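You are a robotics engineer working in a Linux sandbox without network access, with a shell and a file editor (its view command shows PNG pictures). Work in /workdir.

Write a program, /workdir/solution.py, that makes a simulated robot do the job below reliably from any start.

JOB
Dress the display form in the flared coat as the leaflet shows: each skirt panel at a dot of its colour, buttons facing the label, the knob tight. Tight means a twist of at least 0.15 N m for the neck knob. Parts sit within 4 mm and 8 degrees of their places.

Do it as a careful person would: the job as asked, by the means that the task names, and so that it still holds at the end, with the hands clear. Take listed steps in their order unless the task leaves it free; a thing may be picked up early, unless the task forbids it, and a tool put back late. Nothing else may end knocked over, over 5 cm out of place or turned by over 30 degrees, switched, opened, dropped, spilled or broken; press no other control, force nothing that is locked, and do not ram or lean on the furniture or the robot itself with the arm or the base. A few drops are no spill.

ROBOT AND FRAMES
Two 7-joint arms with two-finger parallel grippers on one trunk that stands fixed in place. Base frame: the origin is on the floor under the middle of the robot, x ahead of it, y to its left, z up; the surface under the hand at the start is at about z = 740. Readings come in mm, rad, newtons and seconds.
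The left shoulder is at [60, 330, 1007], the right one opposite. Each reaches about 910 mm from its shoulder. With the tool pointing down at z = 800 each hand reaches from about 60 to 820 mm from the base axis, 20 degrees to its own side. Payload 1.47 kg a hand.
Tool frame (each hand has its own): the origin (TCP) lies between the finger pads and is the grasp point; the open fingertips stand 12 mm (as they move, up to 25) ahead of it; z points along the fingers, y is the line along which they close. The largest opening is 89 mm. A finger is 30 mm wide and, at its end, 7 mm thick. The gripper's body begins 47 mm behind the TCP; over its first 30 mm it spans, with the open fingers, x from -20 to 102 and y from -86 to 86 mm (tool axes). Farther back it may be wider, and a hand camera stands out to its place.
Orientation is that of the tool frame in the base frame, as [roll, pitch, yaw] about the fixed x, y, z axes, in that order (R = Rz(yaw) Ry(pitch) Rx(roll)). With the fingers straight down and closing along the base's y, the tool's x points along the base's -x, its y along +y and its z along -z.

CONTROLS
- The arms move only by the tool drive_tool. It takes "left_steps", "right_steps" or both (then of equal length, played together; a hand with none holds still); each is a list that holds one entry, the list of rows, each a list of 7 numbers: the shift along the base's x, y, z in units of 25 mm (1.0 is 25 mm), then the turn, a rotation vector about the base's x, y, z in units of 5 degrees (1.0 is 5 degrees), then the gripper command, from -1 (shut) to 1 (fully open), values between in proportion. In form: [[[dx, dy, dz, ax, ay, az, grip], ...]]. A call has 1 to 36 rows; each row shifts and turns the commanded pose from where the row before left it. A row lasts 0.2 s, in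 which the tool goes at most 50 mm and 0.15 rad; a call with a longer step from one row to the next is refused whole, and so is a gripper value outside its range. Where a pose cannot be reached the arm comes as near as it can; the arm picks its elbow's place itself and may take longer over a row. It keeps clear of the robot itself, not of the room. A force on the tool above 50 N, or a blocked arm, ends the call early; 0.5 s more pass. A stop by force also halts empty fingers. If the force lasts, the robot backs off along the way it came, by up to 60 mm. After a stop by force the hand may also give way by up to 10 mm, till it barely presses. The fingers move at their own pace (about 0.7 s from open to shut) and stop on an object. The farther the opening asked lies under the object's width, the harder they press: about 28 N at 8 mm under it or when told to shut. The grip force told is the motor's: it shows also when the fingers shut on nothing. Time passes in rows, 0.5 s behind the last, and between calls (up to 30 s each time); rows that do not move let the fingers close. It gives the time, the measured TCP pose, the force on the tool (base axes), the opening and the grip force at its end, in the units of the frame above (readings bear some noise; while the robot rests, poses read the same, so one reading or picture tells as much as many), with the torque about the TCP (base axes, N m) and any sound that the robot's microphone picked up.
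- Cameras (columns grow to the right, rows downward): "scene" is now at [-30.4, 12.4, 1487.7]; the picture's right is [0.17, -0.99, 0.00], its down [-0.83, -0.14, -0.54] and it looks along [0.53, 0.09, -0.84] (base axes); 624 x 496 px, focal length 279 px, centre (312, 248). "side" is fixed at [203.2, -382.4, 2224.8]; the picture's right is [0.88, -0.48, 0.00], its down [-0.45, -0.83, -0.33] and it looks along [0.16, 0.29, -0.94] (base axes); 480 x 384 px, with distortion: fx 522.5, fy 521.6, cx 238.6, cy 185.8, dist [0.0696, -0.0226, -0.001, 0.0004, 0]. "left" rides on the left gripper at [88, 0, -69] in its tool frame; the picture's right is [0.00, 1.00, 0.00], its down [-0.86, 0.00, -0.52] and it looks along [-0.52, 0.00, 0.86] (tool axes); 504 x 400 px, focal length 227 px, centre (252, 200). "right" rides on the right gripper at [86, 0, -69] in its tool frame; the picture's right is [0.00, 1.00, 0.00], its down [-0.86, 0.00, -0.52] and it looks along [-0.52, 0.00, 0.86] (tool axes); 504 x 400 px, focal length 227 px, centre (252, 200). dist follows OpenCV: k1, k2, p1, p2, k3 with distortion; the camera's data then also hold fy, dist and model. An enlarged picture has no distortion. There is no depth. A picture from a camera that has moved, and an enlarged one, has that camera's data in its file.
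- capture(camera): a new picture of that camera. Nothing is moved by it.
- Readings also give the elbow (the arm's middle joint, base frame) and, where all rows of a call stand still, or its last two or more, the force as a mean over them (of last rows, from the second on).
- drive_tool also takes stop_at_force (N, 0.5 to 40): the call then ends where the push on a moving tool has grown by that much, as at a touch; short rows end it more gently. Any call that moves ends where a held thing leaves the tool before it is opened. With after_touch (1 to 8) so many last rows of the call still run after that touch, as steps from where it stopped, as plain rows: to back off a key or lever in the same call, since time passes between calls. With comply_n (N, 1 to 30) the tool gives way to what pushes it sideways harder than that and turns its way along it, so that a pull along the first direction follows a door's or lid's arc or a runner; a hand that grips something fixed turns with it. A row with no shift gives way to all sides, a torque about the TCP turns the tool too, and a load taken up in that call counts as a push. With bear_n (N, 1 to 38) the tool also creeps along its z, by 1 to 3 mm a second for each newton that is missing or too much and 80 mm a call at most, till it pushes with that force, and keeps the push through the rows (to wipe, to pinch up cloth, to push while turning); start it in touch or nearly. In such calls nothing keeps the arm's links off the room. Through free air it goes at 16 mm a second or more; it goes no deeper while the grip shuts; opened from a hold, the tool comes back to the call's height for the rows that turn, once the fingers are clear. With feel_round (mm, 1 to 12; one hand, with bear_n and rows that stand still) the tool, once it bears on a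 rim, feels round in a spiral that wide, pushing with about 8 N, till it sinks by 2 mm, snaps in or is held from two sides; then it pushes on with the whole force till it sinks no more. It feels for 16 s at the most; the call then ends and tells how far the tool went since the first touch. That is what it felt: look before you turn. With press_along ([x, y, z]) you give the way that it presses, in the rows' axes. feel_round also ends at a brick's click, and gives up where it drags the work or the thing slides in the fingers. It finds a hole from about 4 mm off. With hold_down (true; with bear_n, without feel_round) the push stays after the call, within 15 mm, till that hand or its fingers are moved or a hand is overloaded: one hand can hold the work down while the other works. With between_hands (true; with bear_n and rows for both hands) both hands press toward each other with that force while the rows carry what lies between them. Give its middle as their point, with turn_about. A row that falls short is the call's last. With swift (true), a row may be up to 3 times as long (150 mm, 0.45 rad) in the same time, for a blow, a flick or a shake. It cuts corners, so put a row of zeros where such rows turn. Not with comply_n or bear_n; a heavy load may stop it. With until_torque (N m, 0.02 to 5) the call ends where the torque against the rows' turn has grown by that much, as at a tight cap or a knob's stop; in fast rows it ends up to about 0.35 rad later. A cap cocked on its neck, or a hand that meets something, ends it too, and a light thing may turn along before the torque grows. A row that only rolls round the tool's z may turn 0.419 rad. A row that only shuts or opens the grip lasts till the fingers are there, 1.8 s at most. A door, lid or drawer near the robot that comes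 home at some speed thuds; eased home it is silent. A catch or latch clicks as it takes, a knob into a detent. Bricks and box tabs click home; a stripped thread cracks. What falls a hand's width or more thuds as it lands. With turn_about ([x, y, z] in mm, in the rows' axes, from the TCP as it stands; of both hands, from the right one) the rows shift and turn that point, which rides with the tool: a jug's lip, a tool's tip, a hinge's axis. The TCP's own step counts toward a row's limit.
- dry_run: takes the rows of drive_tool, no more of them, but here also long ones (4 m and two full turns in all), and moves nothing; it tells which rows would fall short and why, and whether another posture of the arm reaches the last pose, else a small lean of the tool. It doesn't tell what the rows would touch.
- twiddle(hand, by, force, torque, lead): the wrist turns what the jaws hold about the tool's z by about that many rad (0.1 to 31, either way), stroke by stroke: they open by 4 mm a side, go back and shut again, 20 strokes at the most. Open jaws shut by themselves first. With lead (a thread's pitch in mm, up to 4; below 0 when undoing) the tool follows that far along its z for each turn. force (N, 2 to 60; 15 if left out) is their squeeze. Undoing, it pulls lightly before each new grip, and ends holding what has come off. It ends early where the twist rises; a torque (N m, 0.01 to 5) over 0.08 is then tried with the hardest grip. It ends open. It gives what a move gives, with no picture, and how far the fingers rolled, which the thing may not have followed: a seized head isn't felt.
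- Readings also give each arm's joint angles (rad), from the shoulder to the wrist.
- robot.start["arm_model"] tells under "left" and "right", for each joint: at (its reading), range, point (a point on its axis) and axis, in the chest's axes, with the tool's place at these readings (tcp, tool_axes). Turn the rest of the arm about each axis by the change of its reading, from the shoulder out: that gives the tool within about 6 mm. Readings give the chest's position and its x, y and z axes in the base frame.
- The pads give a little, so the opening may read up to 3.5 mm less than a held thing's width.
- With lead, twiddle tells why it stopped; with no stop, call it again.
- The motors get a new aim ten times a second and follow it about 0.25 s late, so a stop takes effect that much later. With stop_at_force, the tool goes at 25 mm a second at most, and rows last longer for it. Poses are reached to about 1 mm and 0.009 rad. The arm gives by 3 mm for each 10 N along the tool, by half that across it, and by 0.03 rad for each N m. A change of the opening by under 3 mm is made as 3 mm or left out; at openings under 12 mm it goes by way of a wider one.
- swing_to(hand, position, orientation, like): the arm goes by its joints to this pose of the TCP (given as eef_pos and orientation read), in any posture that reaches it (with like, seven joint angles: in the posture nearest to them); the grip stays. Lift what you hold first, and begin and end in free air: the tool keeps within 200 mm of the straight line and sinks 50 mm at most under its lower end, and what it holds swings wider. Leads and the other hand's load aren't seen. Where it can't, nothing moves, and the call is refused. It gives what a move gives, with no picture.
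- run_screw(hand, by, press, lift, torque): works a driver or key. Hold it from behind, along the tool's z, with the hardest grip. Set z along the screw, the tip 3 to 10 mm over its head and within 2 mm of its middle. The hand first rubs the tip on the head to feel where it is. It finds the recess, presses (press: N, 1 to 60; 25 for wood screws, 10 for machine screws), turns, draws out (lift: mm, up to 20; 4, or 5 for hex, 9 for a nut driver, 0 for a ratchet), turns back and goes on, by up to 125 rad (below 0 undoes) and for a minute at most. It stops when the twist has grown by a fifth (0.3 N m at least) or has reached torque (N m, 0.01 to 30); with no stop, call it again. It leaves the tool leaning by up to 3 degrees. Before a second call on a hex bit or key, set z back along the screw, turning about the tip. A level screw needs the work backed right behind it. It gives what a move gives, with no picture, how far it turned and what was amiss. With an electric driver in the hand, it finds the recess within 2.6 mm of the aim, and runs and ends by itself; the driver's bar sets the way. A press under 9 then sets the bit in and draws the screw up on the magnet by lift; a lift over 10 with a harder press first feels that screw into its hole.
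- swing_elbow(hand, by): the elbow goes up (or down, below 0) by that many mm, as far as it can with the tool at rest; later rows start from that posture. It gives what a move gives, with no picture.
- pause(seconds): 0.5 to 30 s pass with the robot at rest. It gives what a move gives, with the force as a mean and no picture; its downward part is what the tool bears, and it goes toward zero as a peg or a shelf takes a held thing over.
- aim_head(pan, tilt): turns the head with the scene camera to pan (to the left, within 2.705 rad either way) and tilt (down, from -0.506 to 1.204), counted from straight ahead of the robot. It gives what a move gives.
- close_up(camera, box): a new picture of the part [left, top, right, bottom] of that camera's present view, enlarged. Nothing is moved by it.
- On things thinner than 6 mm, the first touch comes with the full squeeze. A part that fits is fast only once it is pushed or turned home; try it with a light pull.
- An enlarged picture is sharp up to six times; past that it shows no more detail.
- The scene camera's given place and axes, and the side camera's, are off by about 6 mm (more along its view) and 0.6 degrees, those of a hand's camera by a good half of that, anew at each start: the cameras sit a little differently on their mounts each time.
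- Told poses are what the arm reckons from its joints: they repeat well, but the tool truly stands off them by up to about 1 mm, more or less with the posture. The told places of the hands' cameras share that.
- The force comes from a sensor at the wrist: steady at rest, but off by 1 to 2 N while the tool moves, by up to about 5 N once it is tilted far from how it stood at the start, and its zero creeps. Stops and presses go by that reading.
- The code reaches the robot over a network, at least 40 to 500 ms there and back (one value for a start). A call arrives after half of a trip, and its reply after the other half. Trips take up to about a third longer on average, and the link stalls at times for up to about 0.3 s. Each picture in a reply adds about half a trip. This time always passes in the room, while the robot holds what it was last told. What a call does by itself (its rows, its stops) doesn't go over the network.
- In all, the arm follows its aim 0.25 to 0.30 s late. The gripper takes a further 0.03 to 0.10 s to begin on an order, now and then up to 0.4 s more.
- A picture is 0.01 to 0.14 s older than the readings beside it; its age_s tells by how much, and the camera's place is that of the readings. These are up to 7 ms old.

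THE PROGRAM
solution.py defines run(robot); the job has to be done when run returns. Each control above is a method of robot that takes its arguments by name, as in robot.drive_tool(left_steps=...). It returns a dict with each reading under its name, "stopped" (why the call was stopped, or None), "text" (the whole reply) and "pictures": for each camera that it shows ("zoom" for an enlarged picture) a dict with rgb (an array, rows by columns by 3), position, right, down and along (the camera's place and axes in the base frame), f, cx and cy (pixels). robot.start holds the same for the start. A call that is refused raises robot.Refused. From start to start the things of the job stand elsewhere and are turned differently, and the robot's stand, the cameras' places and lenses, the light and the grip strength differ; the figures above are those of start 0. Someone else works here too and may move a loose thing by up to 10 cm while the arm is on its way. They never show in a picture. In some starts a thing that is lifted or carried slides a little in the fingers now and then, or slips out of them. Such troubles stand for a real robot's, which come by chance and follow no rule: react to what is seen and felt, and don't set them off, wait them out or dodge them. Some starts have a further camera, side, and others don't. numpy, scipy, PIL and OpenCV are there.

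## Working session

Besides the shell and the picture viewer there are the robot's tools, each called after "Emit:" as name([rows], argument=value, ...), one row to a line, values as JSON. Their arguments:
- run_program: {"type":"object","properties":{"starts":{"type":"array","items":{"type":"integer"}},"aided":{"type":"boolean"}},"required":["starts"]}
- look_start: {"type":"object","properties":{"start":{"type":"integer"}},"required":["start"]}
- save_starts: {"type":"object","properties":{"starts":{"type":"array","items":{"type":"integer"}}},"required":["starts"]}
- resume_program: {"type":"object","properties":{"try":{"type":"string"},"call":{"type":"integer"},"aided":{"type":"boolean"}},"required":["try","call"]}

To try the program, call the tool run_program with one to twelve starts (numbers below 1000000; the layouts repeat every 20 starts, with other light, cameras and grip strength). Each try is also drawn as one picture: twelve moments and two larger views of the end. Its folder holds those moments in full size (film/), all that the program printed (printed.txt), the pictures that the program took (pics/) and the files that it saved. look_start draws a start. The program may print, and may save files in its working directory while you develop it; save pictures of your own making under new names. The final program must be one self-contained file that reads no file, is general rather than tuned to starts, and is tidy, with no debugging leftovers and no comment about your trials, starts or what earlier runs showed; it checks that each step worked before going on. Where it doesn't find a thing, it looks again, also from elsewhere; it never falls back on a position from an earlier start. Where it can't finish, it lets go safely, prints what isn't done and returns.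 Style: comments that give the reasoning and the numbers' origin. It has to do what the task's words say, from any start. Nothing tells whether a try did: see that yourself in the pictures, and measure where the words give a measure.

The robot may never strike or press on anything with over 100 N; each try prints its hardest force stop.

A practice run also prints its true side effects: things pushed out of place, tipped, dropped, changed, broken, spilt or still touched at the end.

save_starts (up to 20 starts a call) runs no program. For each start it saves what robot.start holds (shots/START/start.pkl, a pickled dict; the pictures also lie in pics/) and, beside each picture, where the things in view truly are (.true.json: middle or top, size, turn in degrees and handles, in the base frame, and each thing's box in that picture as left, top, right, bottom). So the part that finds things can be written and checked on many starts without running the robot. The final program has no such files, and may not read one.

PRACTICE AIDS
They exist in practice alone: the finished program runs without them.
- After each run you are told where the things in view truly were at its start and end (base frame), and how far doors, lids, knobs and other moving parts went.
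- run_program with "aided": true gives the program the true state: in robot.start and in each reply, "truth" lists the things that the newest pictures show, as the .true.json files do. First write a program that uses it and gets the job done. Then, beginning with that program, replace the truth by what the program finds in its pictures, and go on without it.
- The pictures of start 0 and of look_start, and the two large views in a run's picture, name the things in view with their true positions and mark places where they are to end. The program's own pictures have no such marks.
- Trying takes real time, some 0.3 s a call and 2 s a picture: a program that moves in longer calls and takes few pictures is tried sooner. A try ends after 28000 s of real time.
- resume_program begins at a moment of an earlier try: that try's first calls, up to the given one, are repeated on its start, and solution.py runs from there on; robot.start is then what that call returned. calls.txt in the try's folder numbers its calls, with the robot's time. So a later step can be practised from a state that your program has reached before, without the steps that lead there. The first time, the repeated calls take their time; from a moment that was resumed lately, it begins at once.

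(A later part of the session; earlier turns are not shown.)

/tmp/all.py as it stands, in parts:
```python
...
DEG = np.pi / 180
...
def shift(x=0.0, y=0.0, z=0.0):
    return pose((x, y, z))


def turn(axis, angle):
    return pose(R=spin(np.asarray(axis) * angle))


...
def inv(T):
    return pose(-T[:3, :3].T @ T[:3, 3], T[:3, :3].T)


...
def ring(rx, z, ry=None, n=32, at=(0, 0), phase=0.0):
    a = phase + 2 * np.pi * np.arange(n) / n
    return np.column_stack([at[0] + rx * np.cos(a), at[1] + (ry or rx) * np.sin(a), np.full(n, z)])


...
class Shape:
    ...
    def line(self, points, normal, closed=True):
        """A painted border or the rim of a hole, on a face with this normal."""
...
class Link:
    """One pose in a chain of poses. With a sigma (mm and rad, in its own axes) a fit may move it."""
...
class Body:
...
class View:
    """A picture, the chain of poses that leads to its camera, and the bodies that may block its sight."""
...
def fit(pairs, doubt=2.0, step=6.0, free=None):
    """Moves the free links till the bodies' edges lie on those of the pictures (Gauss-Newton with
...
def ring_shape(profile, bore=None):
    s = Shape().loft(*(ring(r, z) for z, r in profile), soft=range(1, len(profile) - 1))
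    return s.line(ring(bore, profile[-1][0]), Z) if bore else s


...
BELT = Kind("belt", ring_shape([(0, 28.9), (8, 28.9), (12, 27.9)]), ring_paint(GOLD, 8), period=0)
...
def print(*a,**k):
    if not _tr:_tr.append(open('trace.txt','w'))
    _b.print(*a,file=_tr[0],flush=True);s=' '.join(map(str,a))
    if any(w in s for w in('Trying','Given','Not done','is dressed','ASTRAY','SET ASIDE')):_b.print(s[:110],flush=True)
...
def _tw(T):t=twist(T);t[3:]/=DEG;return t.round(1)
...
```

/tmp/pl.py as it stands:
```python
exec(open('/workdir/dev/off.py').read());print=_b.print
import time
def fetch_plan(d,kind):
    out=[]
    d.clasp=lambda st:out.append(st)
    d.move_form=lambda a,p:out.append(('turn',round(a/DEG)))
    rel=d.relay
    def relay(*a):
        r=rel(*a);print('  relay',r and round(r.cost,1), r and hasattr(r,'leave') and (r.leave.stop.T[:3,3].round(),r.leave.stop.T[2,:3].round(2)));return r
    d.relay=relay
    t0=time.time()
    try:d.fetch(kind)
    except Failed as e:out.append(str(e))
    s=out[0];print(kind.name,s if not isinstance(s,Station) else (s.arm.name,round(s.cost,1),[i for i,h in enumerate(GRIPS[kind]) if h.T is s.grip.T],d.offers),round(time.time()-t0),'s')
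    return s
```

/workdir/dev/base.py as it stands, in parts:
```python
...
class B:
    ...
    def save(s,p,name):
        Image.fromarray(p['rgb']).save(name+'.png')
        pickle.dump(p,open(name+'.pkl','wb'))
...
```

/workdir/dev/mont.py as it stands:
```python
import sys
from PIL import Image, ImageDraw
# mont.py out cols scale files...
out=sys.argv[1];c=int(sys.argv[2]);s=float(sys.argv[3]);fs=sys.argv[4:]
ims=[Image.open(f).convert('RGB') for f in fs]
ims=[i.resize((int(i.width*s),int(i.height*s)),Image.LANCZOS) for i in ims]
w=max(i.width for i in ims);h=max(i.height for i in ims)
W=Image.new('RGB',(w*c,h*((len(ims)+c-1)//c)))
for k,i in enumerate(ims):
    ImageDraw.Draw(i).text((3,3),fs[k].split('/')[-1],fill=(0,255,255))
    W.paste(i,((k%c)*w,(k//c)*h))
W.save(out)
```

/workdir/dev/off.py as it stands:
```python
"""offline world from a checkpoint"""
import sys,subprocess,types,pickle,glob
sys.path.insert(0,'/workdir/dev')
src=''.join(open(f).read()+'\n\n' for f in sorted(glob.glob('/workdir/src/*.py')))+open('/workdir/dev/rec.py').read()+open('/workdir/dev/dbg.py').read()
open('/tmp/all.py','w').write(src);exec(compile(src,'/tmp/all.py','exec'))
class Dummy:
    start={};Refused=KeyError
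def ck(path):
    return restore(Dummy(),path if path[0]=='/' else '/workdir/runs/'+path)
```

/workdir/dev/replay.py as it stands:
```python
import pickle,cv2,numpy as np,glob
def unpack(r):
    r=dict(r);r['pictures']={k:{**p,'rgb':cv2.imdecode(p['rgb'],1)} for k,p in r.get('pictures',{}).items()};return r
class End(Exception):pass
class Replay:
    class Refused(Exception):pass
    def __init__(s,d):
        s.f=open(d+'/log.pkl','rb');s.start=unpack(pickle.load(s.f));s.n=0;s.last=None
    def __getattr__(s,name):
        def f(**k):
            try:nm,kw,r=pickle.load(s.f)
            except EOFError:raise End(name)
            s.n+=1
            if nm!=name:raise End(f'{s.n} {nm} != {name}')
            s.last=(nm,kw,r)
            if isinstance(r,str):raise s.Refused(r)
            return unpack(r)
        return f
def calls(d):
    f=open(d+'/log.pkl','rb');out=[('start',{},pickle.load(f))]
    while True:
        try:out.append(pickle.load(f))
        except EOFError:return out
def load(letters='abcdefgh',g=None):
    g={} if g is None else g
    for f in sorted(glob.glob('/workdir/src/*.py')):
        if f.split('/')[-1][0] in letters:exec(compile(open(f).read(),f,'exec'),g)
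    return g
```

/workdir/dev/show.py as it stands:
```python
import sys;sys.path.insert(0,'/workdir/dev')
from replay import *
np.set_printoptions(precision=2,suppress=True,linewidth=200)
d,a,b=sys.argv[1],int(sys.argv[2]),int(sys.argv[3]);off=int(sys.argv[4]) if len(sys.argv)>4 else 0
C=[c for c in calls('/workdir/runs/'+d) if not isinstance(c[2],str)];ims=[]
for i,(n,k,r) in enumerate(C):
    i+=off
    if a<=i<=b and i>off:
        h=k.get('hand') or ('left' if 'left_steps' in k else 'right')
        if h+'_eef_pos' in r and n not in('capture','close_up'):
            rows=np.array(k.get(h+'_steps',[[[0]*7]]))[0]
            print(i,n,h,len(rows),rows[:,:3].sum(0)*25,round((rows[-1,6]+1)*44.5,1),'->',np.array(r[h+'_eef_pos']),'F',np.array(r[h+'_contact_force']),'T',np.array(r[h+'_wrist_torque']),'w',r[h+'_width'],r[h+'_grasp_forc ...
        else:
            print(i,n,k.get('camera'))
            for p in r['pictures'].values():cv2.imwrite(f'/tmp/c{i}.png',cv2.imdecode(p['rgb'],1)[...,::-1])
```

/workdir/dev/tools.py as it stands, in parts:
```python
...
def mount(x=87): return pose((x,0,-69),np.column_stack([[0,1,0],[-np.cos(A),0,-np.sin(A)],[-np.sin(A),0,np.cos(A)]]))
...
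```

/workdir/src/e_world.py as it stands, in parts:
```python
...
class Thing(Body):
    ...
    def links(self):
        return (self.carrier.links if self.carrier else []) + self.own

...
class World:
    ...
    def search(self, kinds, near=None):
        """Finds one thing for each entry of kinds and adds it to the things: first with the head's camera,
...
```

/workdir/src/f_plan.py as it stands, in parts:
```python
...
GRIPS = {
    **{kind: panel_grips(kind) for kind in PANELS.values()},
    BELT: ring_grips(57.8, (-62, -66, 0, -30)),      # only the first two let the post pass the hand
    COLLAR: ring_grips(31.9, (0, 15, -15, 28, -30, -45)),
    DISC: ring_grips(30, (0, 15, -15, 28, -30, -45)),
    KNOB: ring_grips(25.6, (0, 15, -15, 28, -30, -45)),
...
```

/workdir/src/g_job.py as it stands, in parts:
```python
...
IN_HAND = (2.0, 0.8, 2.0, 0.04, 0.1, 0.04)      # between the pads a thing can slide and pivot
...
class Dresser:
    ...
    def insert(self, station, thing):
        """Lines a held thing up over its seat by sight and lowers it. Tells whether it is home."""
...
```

View /tmp/m.png

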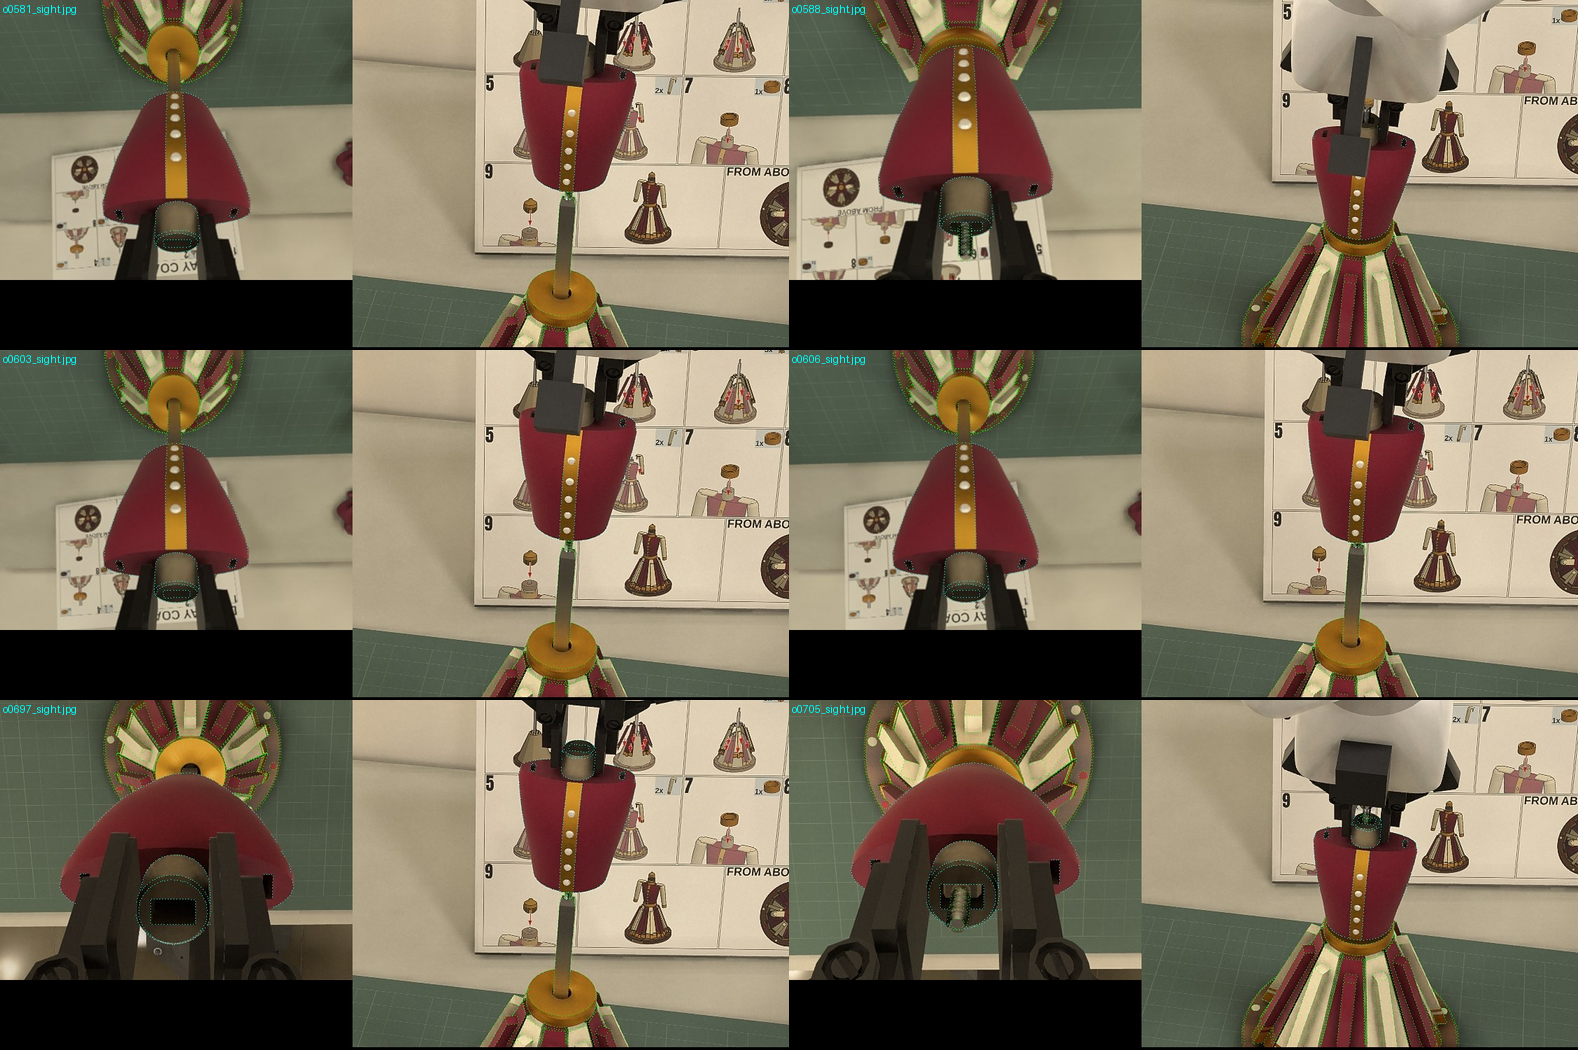

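View /tmp/m2.png

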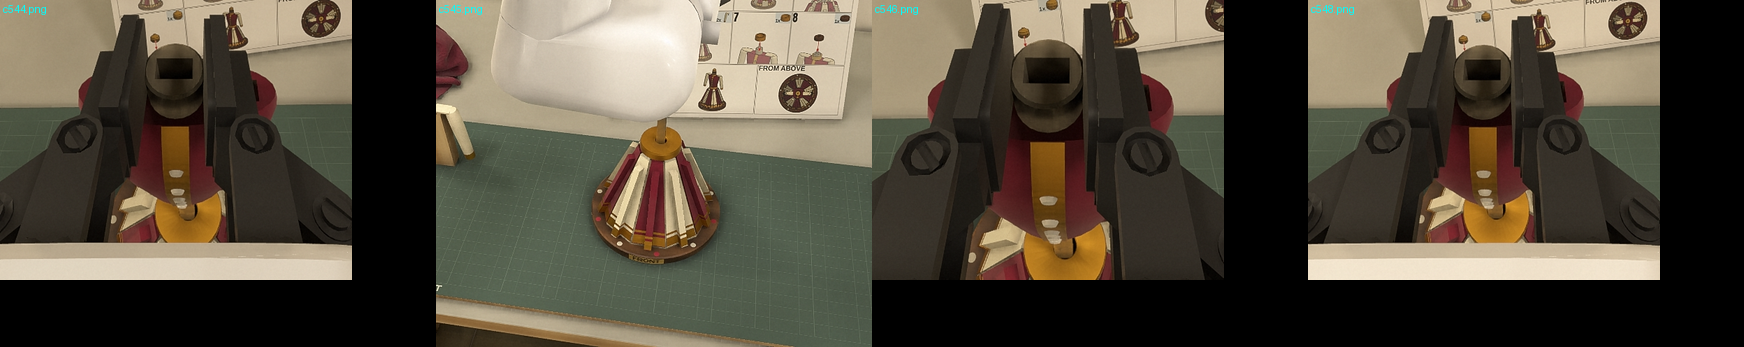

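```bash
cd /workdir; cat > /tmp/a.py <<'E'
import pickle,glob,numpy as np
np.set_printoptions(precision=2,suppress=True,linewidth=200)
for r in sorted(glob.glob('runs/028_*')):
    out=[]
    for f in sorted(glob.glob(r+'/ck*.pkl'))[::3]:
        T=pickle.load(open(f,'rb'))['things'][0][1];out.append(f'{f[-8:-4]}:{T[0,2]*57.3:.1f},{T[1,2]*57.3:.1f},{T[2,3]:.1f}')
    print(r[-8:],*out)
E
python3 /tmp/a.py; grep -h "bodice" runs/028_start63/trace.txt | grep refit | head -14 | cut -c1-120
```

```text
start101 0067:-0.1,-0.0,765.1 0161:-0.0,0.0,765.3 0243:0.0,0.1,765.4 0335:-0.0,-0.1,765.5 0445:-0.1,0.0,765.6 0483:0.0,-0.0,765.7 0553:-0.1,0.1,765.8 0590:-0.0,-0.0,765.9 0671:-0.0,0.0,766.3
start106 0065:0.0,0.0,764.5 0159:-0.0,0.0,765.2 0243:0.1,-0.0,765.3 0317:0.0,0.0,765.3 0427:0.1,-0.0,765.7 0510:0.0,-0.0,765.8 0570:-0.0,0.0,766.0 0648:-0.1,0.1,766.0
start109 0063:-0.1,0.0,764.9 0162:0.0,-0.0,764.4 0252:0.1,0.0,764.9 0332:0.0,0.1,764.4 0469:-0.0,-0.1,764.8 0505:-0.0,-0.1,764.8 0544:0.0,-0.0,764.9 0607:-0.0,0.1,765.0 0675:-0.0,0.1,765.4
start115 0086:0.0,0.1,764.9 0191:0.1,0.0,765.0 0271:-0.0,0.0,764.7 0354:0.1,0.1,764.9 0465:0.0,0.0,765.2 0547:-0.0,0.1,765.3 0607:-0.0,0.1,765.8 0705:-0.1,0.2,765.7
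start117 0078:-0.0,0.1,765.1 0182:-0.0,0.1,765.3 0278:0.1,0.1,765.6 0362:0.0,0.1,765.2 0471:0.1,0.0,765.7 0533:0.0,-0.0,765.7 0599:0.1,-0.1,765.6 0663:-0.0,-0.0,765.5 0713:-0.0,-0.0,765.5 0761:-0.0,-0.0,765.5
_start63 0063:0.0,-0.1,764.8 0154:-0.1,-0.1,765.4 0254:0.1,-0.0,765.4 0330:0.0,-0.1,765.4 0526:0.2,0.1,765.0 0548:0.0,0.0,765.4 0674:0.3,-0.0,765.7 0760:0.2,-0.2,765.8 0792:0.2,-0.2,765.8 0863:0.0,-0.1,765.8
[534 993s] refit bodice 0.94 2 moved [-0.9 -1.  -0.  -0.1 -0.1  0.1]
[540 1003s] refit bodice 0.85 2 moved [-0.1  1.  -0.7  1.2 -0.3 -0.6]
[544 1010s] refit bodice 0.66 1 moved [ 0.3 -0.2  0.1 -0.1 -0.1  0. ]
[546 1010s] refit bodice 0.66 1 moved [-0.  -0.6 -0.  -0.4  0.   0. ]
[548 1042s] refit bodice 0.66 1 moved [ 0.  0.  0.  0. -0. -0.]
[550 1042s] refit bodice 0.64 1 moved [-0.  -0.5 -0.  -0.3 -0.   0.1]
[556 1082s] refit bodice 0.8 2 moved [ 0.2  0.2  0.2  0.1 -0.1 -0.2]
[568 1107s] refit bodice 0.95 2 moved [-1.5 -1.2 -0.  -0.   0.4  0.1]
[574 1115s] refit bodice 0.97 2 moved [ 0.5  0.7 -0.1  0.7 -0.3  0.3]
[578 1121s] refit bodice 0.96 2 moved [-0.  -0.1  0.  -0.1 -0.   0.1]
[581 1124s] refit bodice 0.96 2 moved [ 0.1 -0.1  0.1 -0.1 -0.1 -0. ]
[585 1136s] refit bodice 0.97 2 moved [ 1.7 -0.2  0.1 -0.1 -1.1  0. ]
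[588 1140s] refit bodice 0.96 2 moved [-0.4  0.1  0.1  0.   0.2 -0.1]
[591 1147s] refit bodice 0.97 2 moved [-0.3 -0.1  0.1 -0.1  0.3  0. ]
```

```bash
cd /workdir; cat > /tmp/a.py <<'E'
import sys;sys.path.insert(0,'dev')
from replay import *
np.set_printoptions(precision=2,suppress=True,linewidth=200)
rows=[];small=[]
for r in sorted(glob.glob('runs/028_*')+glob.glob('runs/025_*')):
    aim={};lag={}
    for n,k,p in calls(r)[1:]:
        if isinstance(p,str):continue
        if n=='swing_to':h=k['hand'];aim[h]=np.array(k['position']);lag[h]=np.array(p[h+'_eef_pos'])-aim[h]
        elif n=='twiddle':aim.pop(k['hand'],0)
        elif n=='drive_tool':
            h='left' if 'left_steps' in k else 'right'
            if p['stopped'] or h not in aim:aim.pop(h,0);continue
            s=np.array(k[h+'_steps'])[0][:,:3].sum(0)*25;aim[h]=aim[h]+s;l=np.array(p[h+'_eef_pos'])-aim[h]
            if k.get('stop_at_force')==3 and s[2]<-9 and np.hypot(*s[:2])<3 and abs(p[h+'_grasp_force'])>10:rows.append(np.r_[lag[h],l,s])
            if k.get('stop_at_force')==5 and np.linalg.norm(s)<4:small.append(np.r_[lag[h],l,s])
            lag[h]=l
R=np.array(rows);print(len(R),'rms hover',R[:,:3].std(0),'mean',R[:,:3].mean(0),'rms after',R[:,3:6].std(0),R[:,3:6].mean(0),'rms diff',(R[:,3:6]-R[:,:3]).std(0),'corr',[np.corrcoef(R[:,i],R[:,3+i])[0,1].round(2) for i in range(3)])
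S=np.array(small);print(len(S));print(S[:30])
E
python3 /tmp/a.py
```

```text
135 rms hover [0.43 0.39 0.37] mean [-0.04 -0.03 -0.03] rms after [0.34 0.36 0.6 ] [ 0.1  -0.04  0.13] rms diff [0.42 0.4  0.64] corr [np.float64(0.43), np.float64(0.43), np.float64(0.2)]
26
[[ 0.3   0.97 -0.52  0.15  0.62 -0.18 -0.25  0.05 -1.14]
 [-1.08 -0.83  0.07 -1.74 -1.6  -0.11  0.26 -0.52  0.18]
 [-1.74 -1.6  -0.11 -0.53 -0.23 -0.17  0.39 -0.37  0.45]
 [-0.53 -0.23 -0.17 -1.84 -1.26  0.02 -0.39  0.83 -0.28]
 [ 0.14 -0.59  0.12 -0.   -0.24  0.13 -0.06  0.54 -0.21]
 [ 0.36  0.6   0.43 -0.39  0.05 -0.22 -0.15 -0.55  0.14]
 [-0.26 -0.26  0.29 -0.39 -0.2  -0.14  0.93  1.13 -0.17]
 [-0.55 -0.27 -0.16  0.38  0.33  0.42  0.27  0.7  -0.27]
 [-0.24  0.54  0.19 -0.53  0.49 -0.08  0.39 -0.25 -0.03]
 [-0.07  0.7  -0.48  0.27  0.75  0.43  0.26 -0.45 -1.5 ]
 [ 0.18  0.14  0.39  0.4  -0.15  0.95  0.78 -0.11  3.54]
 [ 0.31  0.43  0.74  0.51  0.84 -0.01 -0.1  -0.61 -0.15]
 [ 0.51  0.84 -0.01  0.83 -0.08 -0.31 -0.01  0.02 -0.9 ]
 [-0.69  0.65 -0.4  -0.38 -0.23  0.48  2.19  2.48  0.63]
 [-0.38 -0.23  0.48  0.27 -0.88 -0.49 -1.55 -2.75 -0.73]
 [ 0.27 -0.88 -0.49  0.02 -0.37  0.54  2.94  2.09  0.96]
 [-0.39  1.02 -0.13 -0.53  0.54  0.18  0.14 -0.32  0.39]
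 [ 0.55  0.7   0.34  0.66  0.1  -0.56 -0.61  0.4   0.1 ]
 [-0.13  0.3  -0.45 -0.57 -0.08 -0.21  1.34  0.07 -0.44]
 [-0.    0.28  0.31 -0.31  0.04  0.13  1.21 -0.77  0.18]
 [-0.66  0.14  1.08 -0.14 -0.02  0.27 -0.12 -0.64  0.1 ]
 [ 0.63  0.48 -0.66  0.25  0.1  -0.61  2.69 -0.43  1.14]
 [ 0.25  0.1  -0.61 -0.02  0.73 -0.77  3.07  0.67  1.37]
 [-0.03 -0.43 -0.4   0.44  0.44  0.35  2.73 -0.57  0.55]
 [ 0.44  0.44  0.35  0.52 -0.27 -0.   -1.78  0.31 -0.85]
 [-0.23 -0.28 -0.04 -0.51  0.09 -0.52 -0.32  0.43 -0.02]]
```

```bash
cd /workdir/runs; for r in 115 106 109 101; do echo == $r; awk '/INSPECT belt/{f=1} f{print} /INSPECT bodice/{f=0}' 028_start$r/trace.txt | grep -v "checkpoint\|carried" | grep -v "refit bodice 0.9" | cut -c1-175; done
```

```text
== 115
[465 874s] INSPECT belt True [ 0.1 -0.2  0.1  0.   0.   0.1] form [559.5  59.2 765.2] 179.8
[472 907s] refit bodice 1.0 2 moved [-1.1  1.1 -0.5  0.1  0.5  0.3]
[475 916s] take bodice left True cost 0.2 grip [48] w 78.7 F [0.3 0.6 0.6]
[484]    stopped: row 6 (left hand): the force on the tool changed by as much as w [0.5 0.4 0.4]
[486 952s] LAID bodice [ 428. -126.  776.] None
[494 966s] take bodice right False cost 0.2 grip [28] w 38.4 F [ 1.2 -1.1  0.3]
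[501 976s] take bodice right True cost 0.5 grip [28] w 22.1 F [ 1.2 -1.3  0.4]
[512]    stopped: row 6 (right hand): the force on the tool changed by as much as  [ 0.2 -1.2  0.3]
[514 1015s] LAID bodice [ 428. -127.  799.] None
[526 1037s] take bodice left True cost 0.0 grip [0] w 22.1 F [0.2 0.5 0.4]
[535 1050s]   sight [ -0.4  -0.2 141.2  -0.3  -0.1  -0.3] F [ 0.   0.6 -0.3] w 22.1
[538 1053s]   sight [ -0.4   0.1 120.2   0.2  -0.1  -0.1] F [ 0.2  0.4 -0.3] w 22.1
[541]    stopped: row 7 (left hand): the force on the tool changed by as much as w [1.1 0.5 0.2]
[543 1068s]   sight [-0.1 -0.4  2.3  0.1 -0.  -0.1] F [1.1 0.5 0.2] w 22.1
[547 1071s] INSPECT bodice True [ 0.5 -0.3 -0.3 -0.  -0.3 -0.1] form [559.2  59.4 765.3] 179.9
== 106
[427 766s] INSPECT belt True [ 0.2 -0.6  0.2 -0.2  0.1 -0.1] form [608.3  59.8 765.7] -180.0
[436 784s] take bodice left True cost 0.0 grip [28] w 22.0 F [-1.  -0.5  0.4]
[444 796s] refit bodice 0.86 1 moved [ 4.3  0.1 -0.1  0.1 -2.5  0.4]
[446]    stopped: row 6 (left hand): the force on the tool changed by as much as w [ 0.3 -1.4  1. ]
[448 803s] LAID bodice [ 479. -126.  799.] None
[460 822s] take bodice right True cost 0.0 grip [1] w 22.0 F [-0.6  0.7  0. ]
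[467 831s]   sight [  0.2  -1.  141.2  -0.2  -0.2   0.1] F [ 1.1 -0.8  0. ] w 22.0
[470 834s]   sight [  0.4   0.  120.9   0.1   0.   -0.1] F [ 0.5 -1.1  0.9] w 22.0
[475 848s]   sight [ 0.2  0.4  1.   0.2 -0.1 -0.1] F [ 0.6 -1.   0.4] w 22.0
[479 852s] INSPECT bodice True [ 0.2 -0.2 -0.4  0.1  0.1 -0.1] form [608.5  59.4 765.8] 180.0
== 109
[469 852s] INSPECT belt True [-0.3  0.2  0.4 -0.1 -0.   0. ] form [610.4  60.6 764.8] 179.8
Looking again: the bodice has gone astray.
[469 852s] ASTRAY bodice [843. 372. 763.] None
[481] second look bodice 0.99 [838. 370. 766.] [0.91 0.41 0.04] -> (array([837., 370., 766.]), array([0.91, 0.41, 0.04])) [np.float64(0.94)] 6
[481 873s] FOUND bodice [837. 370. 766.] up [0.91 0.41 0.04]
Looking again: the bodice has gone astray.
[481 873s] ASTRAY bodice [837. 370. 766.] None
[485] second look bodice 1.0 [838. 369. 767.] [0.91 0.4  0.04] -> (array([837., 369., 766.]), array([0.91, 0.4 , 0.04])) [np.float64(0.95)] 6
[485 883s] FOUND bodice [837. 369. 766.] up [0.91 0.4  0.04]
[494 901s] take bodice left True cost 3.5 grip [46] w 77.3 F [-0.2  1.   2.4]
[505 922s] LAID bodice [ 478. -126.  776.] None
[513 936s] refit bodice 0.39 2 moved [  0.5 -10.2  -0.5  -0.3  -1.8 178.3]
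Looking again: the bodice has gone astray.
[513 936s] ASTRAY bodice [ 477. -115.  776.] None
[519] second look bodice 0.98 [ 458. -106.  776.] [0.92 0.39 0.04] -> (array([ 457., -106.,  776.]), array([0.91, 0.4 , 0.04])) [np.float64(0.99)] 10
[519 944s] FOUND bodice [ 457. -106.  776.] up [0.91 0.4  0.04]
[527 957s] take bodice right True cost 0.0 grip [8] w 22.0 F [-0.1 -0.6 -0.3]
[534 964s]   sight [  0.    0.  141.7  -0.3  -0.1  -0.3] F [ 0.7  0.6 -1.2] w 22.0
[537 966s]   sight [  0.5  -0.1 120.    0.1  -0.2   0.1] F [ 0.2  0.1 -0.9] w 22.0
[541 980s]   sight [ 0.7  0.7  1.7  0.1 -0.5  0. ] F [ 0.2  0.5 -1. ] w 22.0
[544 984s] INSPECT bodice True [0.3 0.3 0.  0.  0.2 0.3] form [610.6  60.8 764.9] 179.9
== 101
[445 785s] INSPECT belt True [ 0.   0.   0.3 -0.2 -0.2  0.1] form [661.1 159.3 765.6] 179.8
[452 797s] refit bodice 0.47 2 moved [ -1.4  -3.    3.9  -0.4   2.3 164.9]
Looking again: the bodice has gone astray.
[452 797s] ASTRAY bodice [815. 568. 803.] None
[456] second look bodice 0.93 [813. 567. 799.] [-0. -0.  1.] -> (array([814., 567., 799.]), array([-0., -0.,  1.])) [np.float64(0.95)] 6
[456 804s] FOUND bodice [814. 567. 799.] up [-0. -0.  1.]
[464 817s] take bodice left True cost 0.0 grip [33] w 22.0 F [-0.7  1.  -0.3]
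[467 819s] refit bodice 0.87 2 moved [-0.2 -0.1 -0.1  0.3  0.3  0.1]
[471 826s]   sight [  0.4   1.  141.3   0.4  -0.    0.5] F [-0.5  0.8 -1.6] w 22.0
[474 828s]   sight [  0.5  -0.8 120.1  -0.1  -0.1   0. ] F [-0.8  0.9 -1.4] w 22.0
[479 842s]   sight [ 0.8 -0.4  0.9 -0.   0.  -0.2] F [ 0.1  0.9 -2.1] w 22.0
[483 846s] INSPECT bodice True [ 0.6 -0.3 -0.1  0.1  0.1 -0.1] form [660.7 159.8 765.7] 179.6
```

```bash
cd /workdir/runs/028_start63; grep -n -B3 -A8 "take collar right False" trace.txt | grep -v review | cut -c1-150; python3 ../../dev/show.py 028_start63 772 785 | cut -c1-150; ls o07[78]*refit*; python3 ../../dev/mont.py /tmp/m.png 2 0.7 o07[78]*refit*; grep -n "twiddle\|INSPECT knob" ../028_start*/trace.txt | cut -c1-200
```

```text
403-[774 1421s] refit collar 0.84 2 moved [ 0.7 -0.4  0.4 -0.3  0.7  1.6]
404:[779 1430s] take collar right False cost 0.0 grip [2] w 46.0 F [-0.6 -0.7  0.2]
405-[785 1439s] refit collar 0.0 2 moved [ 0.3 -0.  -0.6 -0.7 -0.3  7.6]
406-Looking again: the collar has gone astray.
407-[785 1439s] ASTRAY collar [ 458. -332.  755.] None
408-[785 1439s] checkpoint  2130
409-[792] second look collar 0.98 [ 461. -275.  755.] [0.01 0.01 1.  ] -> (array([ 461., -275.,  756.]), array([ 0.01, -0.02,  1.  ])) [np.float64(0.8
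410-[792 1450s] FOUND collar [ 461. -275.  756.] up [ 0.01 -0.02  1.  ]
411-[792 1450s] checkpoint  2139
412-[797 1460s] refit collar 0.86 2 moved [ 1.9  0.1 -0.8 -0.7 -0.9 -3.7]
772 swing_to right 1 [0 0 0] 44.5 -> [ 465.8 -337.4  821.6] F [-0.4 -0.7  0.3] T [ 0.09 -0.09  0.01] w 46.0 0.1 
773 close_up right
774 close_up scene
775 drive_tool right 2 [ -5.49   3.31 -28.64] 45.9 -> [ 460.3 -333.1  792.8] F [-0.7 -0.7  0.4] T [ 0.11 -0.13 -0.01] w 46.0 0.0 
776 drive_tool right 8 [ -3.39   2.08 -14.46] 45.9 -> [ 457.  -331.2  779. ] F [-0.5 -0.7  0.4] T [ 0.11 -0.11  0.  ] w 46.0 0.1 
777 drive_tool right 1 [0. 0. 0.] 22.9 -> [ 456.9 -331.2  778.9] F [-0.4 -0.7  0.5] T [ 0.11 -0.1   0.  ] w 22.8 0.0 
778 drive_tool right 1 [0. 0. 0.] 45.9 -> [ 456.9 -331.2  778.9] F [-0.6 -0.8  0.4] T [ 0.12 -0.12  0.  ] w 46.0 0.1 
779 drive_tool right 5 [10.17 -6.24 43.39] 45.9 -> [ 467.  -337.3  822.4] F [-0.6 -0.7  0.2] T [ 0.1  -0.11  0.  ] w 46.0 0.0 
780 swing_to right 1 [0 0 0] 44.5 -> [347.6   4.9 960.2] F [-0.5 -0.6  0.5] T [ 0.11 -0.1  -0.01] w 46.0 0.1 
781 swing_to right 1 [0 0 0] 44.5 -> [ 412.6 -181.   818.9] F [-0.7 -0.8  0.3] T [ 0.14 -0.1  -0.01] w 46.0 0.0 
782 swing_to right 1 [0 0 0] 44.5 -> [ 463.6 -341.3  882.5] F [-0.8 -0.6  0.4] T [ 0.08 -0.16 -0.01] w 46.0 0.1 
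783 swing_to right 1 [0 0 0] 44.5 -> [ 463.3 -340.1  821.6] F [-0.7 -0.4  0.3] T [ 0.06 -0.15  0.01] w 46.0 0.0 
784 close_up right
785 close_up scene
o0774_refit.jpg
o0785_refit.jpg
../028_start101/trace.txt:289:[658] twiddle 31 16.232 6 None [660.4, 159.2, 1041.9]
../028_start101/trace.txt:291:[660 1158s] INSPECT knob True [ 0.2 -0.   2.1 -0.2 -0.5 -0.4] form [660.7 158.4 766.2] 179.5
../028_start101/trace.txt:292:[662] twiddle 31 15.708 6 None [660.8, 158.7, 1039.7]
../028_start101/trace.txt:294:[664 1220s] INSPECT knob True [ 0.3 -0.  -0.2 -0.2 -0.5  0. ] form [660.7 158.3 766.3] 179.5
../028_start101/trace.txt:295:[666] twiddle 31 5.515 5 the twist at the wrist rose to the torque asked for [660.5, 159.3, 1039.7]
../028_start101/trace.txt:297:[667 1266s] INSPECT knob True [-0.6  0.1 -0.8  0.3 -0.2 -0. ] form [660.8 158.3 766.3] 179.5
../028_start101/trace.txt:299:[671 1269s] INSPECT knob True [-0.5  0.3 -0.8  0.4 -0.3 -0. ] form [660.9 158.3 766.3] 179.5
../028_start106/trace.txt:278:[634] twiddle 31 21.118 7 None [608.6, 59.4, 1042.0]
../028_start106/trace.txt:280:[636 1150s] INSPECT knob True [-0.3  0.1  1.2  0.3 -0.2 -0.1] form [608.7  59.5 766. ] 179.7
../028_start106/trace.txt:281:[638] twiddle 31 15.882 6 None [608.5, 59.4, 1039.7]
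../028_start106/trace.txt:283:[640 1213s] INSPECT knob True [-0.4  0.1 -0.7  0.5 -0.3  0. ] form [608.7  59.5 766. ] 179.7
../028_start106/trace.txt:284:[642] twiddle 31 3.91 4 the twist at the wrist rose to the torque asked for [608.8, 59.2, 1039.1]
../028_start106/trace.txt:286:[644 1251s] INSPECT knob True [-0.5  0.1 -0.6 -0.2  0.3 -0. ] form [608.8  59.4 766. ] 179.7
../028_start106/trace.txt:288:[648 1255s] INSPECT knob True [-0.6 -0.  -0.5 -0.1  0.4  0. ] form [608.9  59.3 766. ] 179.7
../028_start109/trace.txt:317:[700] twiddle 31 20.944 7 None [610.4, 61.1, 1041.8]
../028_start109/trace.txt:319:[702 1293s] INSPECT knob True [-0.3 -0.2  1.1  0.6 -0.2  0. ] form [610.7  60.9 765.6] 179.8
../028_start109/trace.txt:320:[704] twiddle 31 15.533 6 None [609.6, 60.4, 1039.8]
../028_start109/trace.txt:322:[706 1355s] INSPECT knob True [-0.2 -0.2 -0.5  0.5 -0.3  0. ] form [610.7  60.8 765.5] 179.8
../028_start109/trace.txt:323:[708] twiddle 31 1.815 3 the twist at the wrist rose to the torque asked for [610.5, 61.1, 1038.8]
../028_start109/trace.txt:325:[709 1381s] INSPECT knob True [-0.1 -0.2 -0.8 -0.1  0.3  0. ] form [610.8  60.7 765.5] 179.8
../028_start109/trace.txt:327:[713 1384s] INSPECT knob True [-0.2 -0.1 -0.5  0.1  0.4  0.1] form [610.8  60.7 765.5] 179.8
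../028_start115/trace.txt:284:[692] twiddle 31 21.118 7 None [559.7, 59.1, 1041.2]
../028_start115/trace.txt:286:[693 1352s] INSPECT knob True [-0.4  0.1  1.3 -0.1 -0.2  0.1] form [559.7  58.5 765.8] 179.6
../028_start115/trace.txt:287:[695] twiddle 31 16.057 6 None [559.4, 58.8, 1038.9]
../028_start115/trace.txt:289:[697 1414s] INSPECT knob True [-0.2  0.5 -0.3 -0.1 -0.2 -0. ] form [559.7  58.3 765.7] 179.6
../028_start115/trace.txt:290:[699] twiddle 31 1.012 2 the twist at the wrist rose to the torque asked for [559.4, 58.7, 1038.6]
../028_start115/trace.txt:292:[701 1440s] INSPECT knob True [-0.6  0.2 -0.4 -0.3  0.2  0. ] form [559.7  58.4 765.7] 179.6
../028_start115/trace.txt:294:[705 1444s] INSPECT knob True [-0.7  0.2 -0.4 -0.6  0.2 -0.1] form [559.6  58.5 765.7] 179.6
../028_start63/trace.txt:459:[889] twiddle 31 16.057 6 None [612.5, 60.0, 1043.5]
../028_start63/trace.txt:461:[891 1664s] INSPECT knob True [ 0.7 -0.2  1.7  0.3 -0.3 -0. ] form [613.   59.6 766.3] 179.2
../028_start63/trace.txt:462:[893] twiddle 31 15.533 6 None [612.5, 59.9, 1039.7]
../028_start63/trace.txt:464:[895 1726s] INSPECT knob True [ 0.6 -0.4  0.2 -0.  -0.3 -0.1] form [612.8  59.6 766.4] 179.2
../028_start63/trace.txt:465:[897] twiddle 31 6.58 6 the twist at the wrist rose to the torque asked for [612.1, 60.2, 1038.9]
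../028_start63/trace.txt:467:[899 1780s] INSPECT knob True [-0.4 -0.6 -0.6  0.3  0.1 -0. ] form [612.8  59.7 766.3] 179.2
../028_start63/trace.txt:469:[903 1784s] INSPECT knob True [-0.5 -0.7  0.3  0.4  0.2 -0. ] form [612.7  59.7 766.4] 179.2
```

View /tmp/m.png

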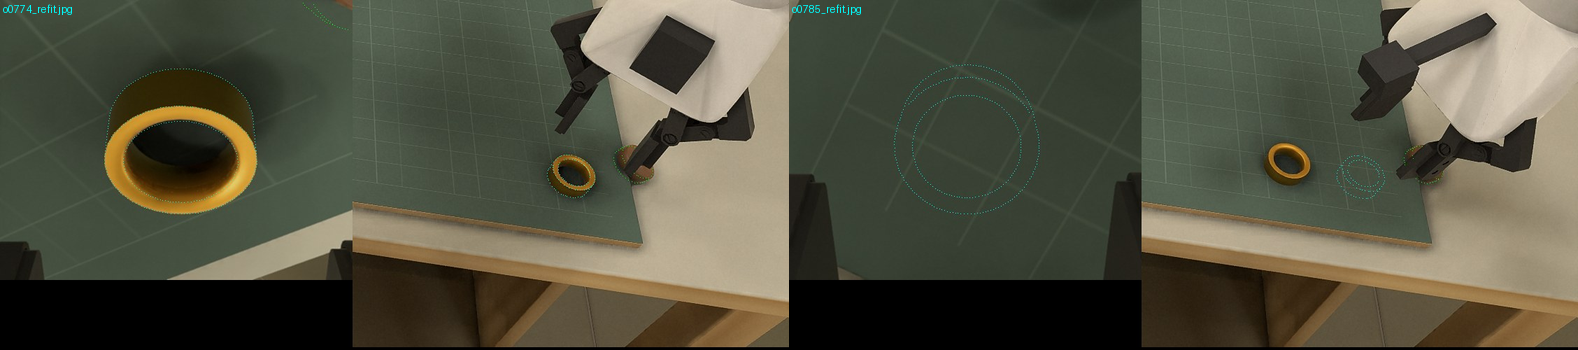

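```bash
cd /workdir; cat > /tmp/a.py <<'E'
exec(open('/tmp/pl.py').read())
from replay import calls,unpack
import re
data=[]
for r in sorted(glob.glob('/workdir/runs/028_*')+glob.glob('/workdir/runs/025_*')+glob.glob('/workdir/runs/026_*')):
    tr=open(r+'/trace.txt').read();m=re.search(r'\[(\d+) \d+s\] take belt (\w+) True cost \S+ grip \[(\d+)\]',tr);e=re.search(r'\[(\d+) \d+s\] INSPECT belt',tr)
    if not m or not e:continue
    d=ck(sorted(glob.glob(r+'/ck*.pkl'))[0]);arm=d.rig.arms[m[2]];C=[c for c in calls(r) if not isinstance(c[2],str)];g=GRIPS[BELT][int(m[3])]
    P=[]
    for n in range(int(m[1]),int(e[1])-4):
        if C[n][0] in('close_up','capture') and C[n][1]['camera']==m[2]:P.append(list(unpack(C[n][2])['pictures'].values())[0])
    data.append((r[-8:],arm.mount.T,g,P[:5]))
pickle.dump([(a,b,c.T,e) for a,b,c,e in data],open('/tmp/belt.pkl','wb'))
ims=[p['rgb'] for _,_,_,P in data for p in P[:1]]
Image.fromarray(np.vstack([np.hstack(ims[i:i+3]) for i in (0,3,6)])).save('/tmp/m.png');print(len(data))
E
python3 /tmp/a.py
```

```text
11
```

View /tmp/m.png

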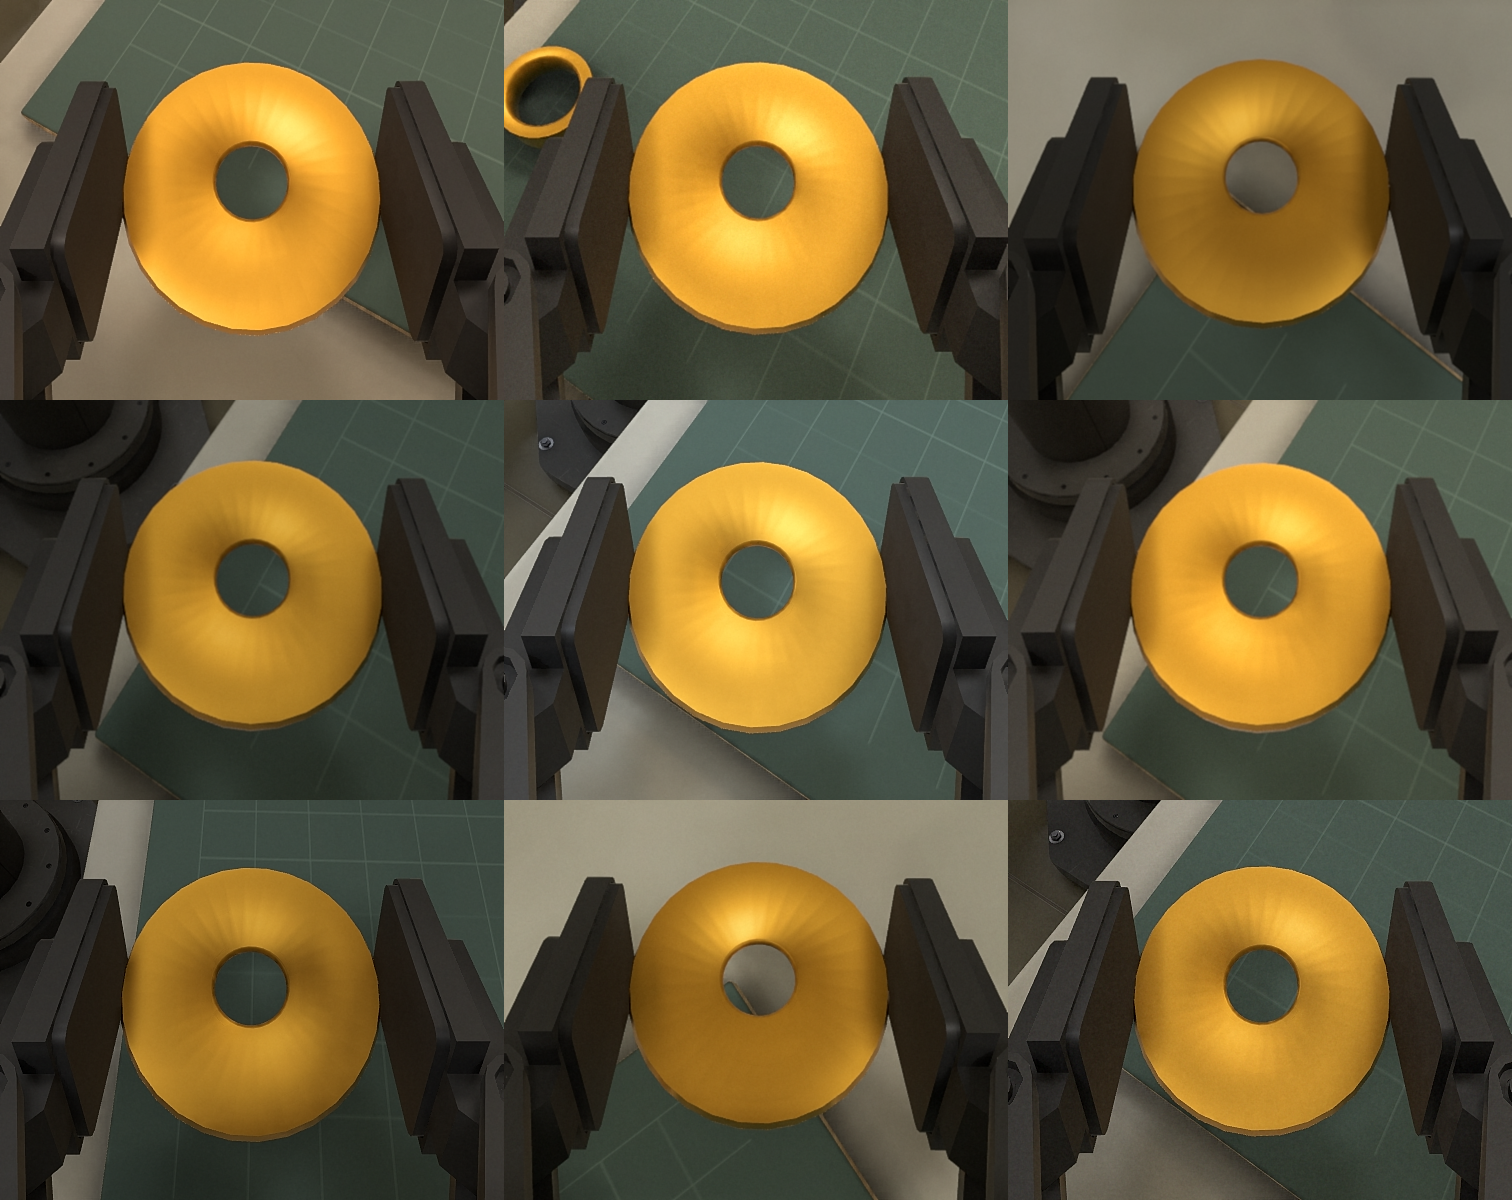

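```bash
cd /workdir; cat > /tmp/a.py <<'E'
exec(open('/tmp/pl.py').read())
data=pickle.load(open('/tmp/belt.pkl','rb'))
def test(shape,starts=(0,),show=False):
    out=[];sh=[]
    for r,M,g,P in data:
        row=[]
        for p in P[:4]:
            v=View(p,[Link(M)])
            for a in starts:
                fr=shift(z=20);b=Body(shape,Link(fr@turn(Y,a*DEG),IN_HAND),Link(inv(fr)@inv(g)))
                for _ in range(2):
                    s=fit([(v,b)],3,5)[0][0];b.links[0].prior=b.links[0].T
                row.append(_tw(g@b.T)[4]);sh.append(s)
        out+=row
        if show:print(r,np.array(row))
    return np.mean(out).round(2),np.std(out).round(2),np.mean(sh).round(3)
prof=[(0, 28.9), (8, 28.9), (12, 27.9)]
print('now',test(ring_shape(prof),(0,-8,8)))
for r in (7.8,8.0,8.2,8.4):
    for z in (8,10,12):
        s=ring_shape(prof);s.line(ring(r,z),Z);print(r,z,test(s))
E
python3 /tmp/a.py
```

```text
now (np.float64(-2.59), np.float64(5.58), np.float64(0.919))
7.8 8 (np.float64(-2.11), np.float64(4.71), np.float64(0.92))
7.8 10 (np.float64(-2.11), np.float64(4.71), np.float64(0.92))
7.8 12 (np.float64(-1.04), np.float64(1.68), np.float64(0.903))
8.0 8 (np.float64(-2.11), np.float64(4.71), np.float64(0.92))
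8.0 10 (np.float64(-2.11), np.float64(4.71), np.float64(0.92))
8.0 12 (np.float64(-0.52), np.float64(1.32), np.float64(0.903))
8.2 8 (np.float64(-2.11), np.float64(4.71), np.float64(0.92))
8.2 10 (np.float64(-2.11), np.float64(4.71), np.float64(0.92))
8.2 12 (np.float64(-0.85), np.float64(2.64), np.float64(0.91))
8.4 8 (np.float64(-2.11), np.float64(4.71), np.float64(0.92))
8.4 10 (np.float64(-2.11), np.float64(4.71), np.float64(0.92))
8.4 12 (np.float64(-1.28), np.float64(2.71), np.float64(0.908))
```

```bash
cd /workdir; python3 - <<'E'
s=open('/tmp/a.py').read().split("print('now'")[0]
exec(s)
for sig in (0.1,0.02,0.01,0.005):
    IN_HAND=(2,.8,2,.04 if sig>.05 else sig,sig,.04)
    for r in (7.9,8.0,8.1):print(sig,r,test(ring_shape(prof,r)),test(ring_shape(prof,r),(-8,8)))
IN_HAND=(2,.8,2,.04,.1,.04)
test(ring_shape(prof,8.0),(0,-8,8),True)
E
```

```text
0.1 7.9 (np.float64(-1.0), np.float64(1.87), np.float64(0.907)) (np.float64(-1.34), np.float64(2.42), np.float64(0.903))
0.1 8.0 (np.float64(-0.52), np.float64(1.32), np.float64(0.903)) (np.float64(-1.08), np.float64(2.38), np.float64(0.896))
0.1 8.1 (np.float64(-0.61), np.float64(1.69), np.float64(0.903)) (np.float64(-0.84), np.float64(2.38), np.float64(0.904))
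0.02 7.9 (np.float64(-0.72), np.float64(1.01), np.float64(0.905)) (np.float64(-1.4), np.float64(2.55), np.float64(0.891))
0.02 8.0 (np.float64(-0.29), np.float64(0.73), np.float64(0.901)) (np.float64(-1.12), np.float64(2.45), np.float64(0.887))
0.02 8.1 (np.float64(-0.05), np.float64(0.67), np.float64(0.91)) (np.float64(-0.59), np.float64(2.02), np.float64(0.901))
0.01 7.9 (np.float64(-0.41), np.float64(0.45), np.float64(0.903)) (np.float64(-1.94), np.float64(4.27), np.float64(0.825))
0.01 8.0 (np.float64(-0.14), np.float64(0.4), np.float64(0.904)) (np.float64(-2.18), np.float64(4.21), np.float64(0.831))
0.01 8.1 (np.float64(0.05), np.float64(0.37), np.float64(0.912)) (np.float64(-2.44), np.float64(4.23), np.float64(0.833))
0.005 7.9 (np.float64(-0.18), np.float64(0.21), np.float64(0.899)) (np.float64(-0.21), np.float64(7.67), np.float64(0.662))
0.005 8.0 (np.float64(-0.06), np.float64(0.2), np.float64(0.903)) (np.float64(-0.2), np.float64(7.66), np.float64(0.658))
0.005 8.1 (np.float64(0.04), np.float64(0.2), np.float64(0.912)) (np.float64(-0.18), np.float64(7.66), np.float64(0.656))
_start68 [-7.2 -7.2 -7.3  0.1  0.1  0.1 -3.6 -3.3 -3.4  0.4  0.4  0.4]
_start74 [-0.7 -0.7 -5.8 -0.1 -0.1 -0.1  0.1  0.1  0.1  0.2 -5.1  0.2]
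_start69 [-0.2 -0.2 -0.2 -0.2 -0.2 -0.2  0.1 -0.1 -0.1 -0.1 -0.1 -0.1]
_start81 [  0.3   0.3 -11.7  -0.1  -0.1  -0.1  -0.1  -0.1  -0.1  -0.1  -0.1  -0.1]
_start95 [-0.2 -0.1 -9.8 -0.1 -0.1 -0.1 -0.2 -0.2 -0.2  0.1  0.2  0.1]
start101 [ 0.5  0.5  0.5  0.3  0.3  0.3  0.3  0.3  0.3  0.7 -6.   0.7]
start106 [-0.8 -0.7 -1.  -2.  -2.  -2.  -3.1 -4.1 -3.2 -2.  -2.  -2.2]
start109 [-0.7 -0.7 -0.7 -0.5 -0.4 -0.4 -0.4 -0.4 -0.4 -0.6 -0.6 -0.6]
start115 [-0.1 -0.1 -9.6 -0.6 -0.7 -0.7 -0.7 -0.8 -0.8 -0.  -0.  -0. ]
start117 [-0.2 -0.1 -0.2 -0.3 -0.3 -0.1  0.3  0.3  0.3  0.2  0.1  0.2]
_start63 [-0.5 -0.5 -0.5 -0.4 -0.4 -0.4 -0.4 -0.4 -0.4 -0.2 -0.2 -0.2]
```

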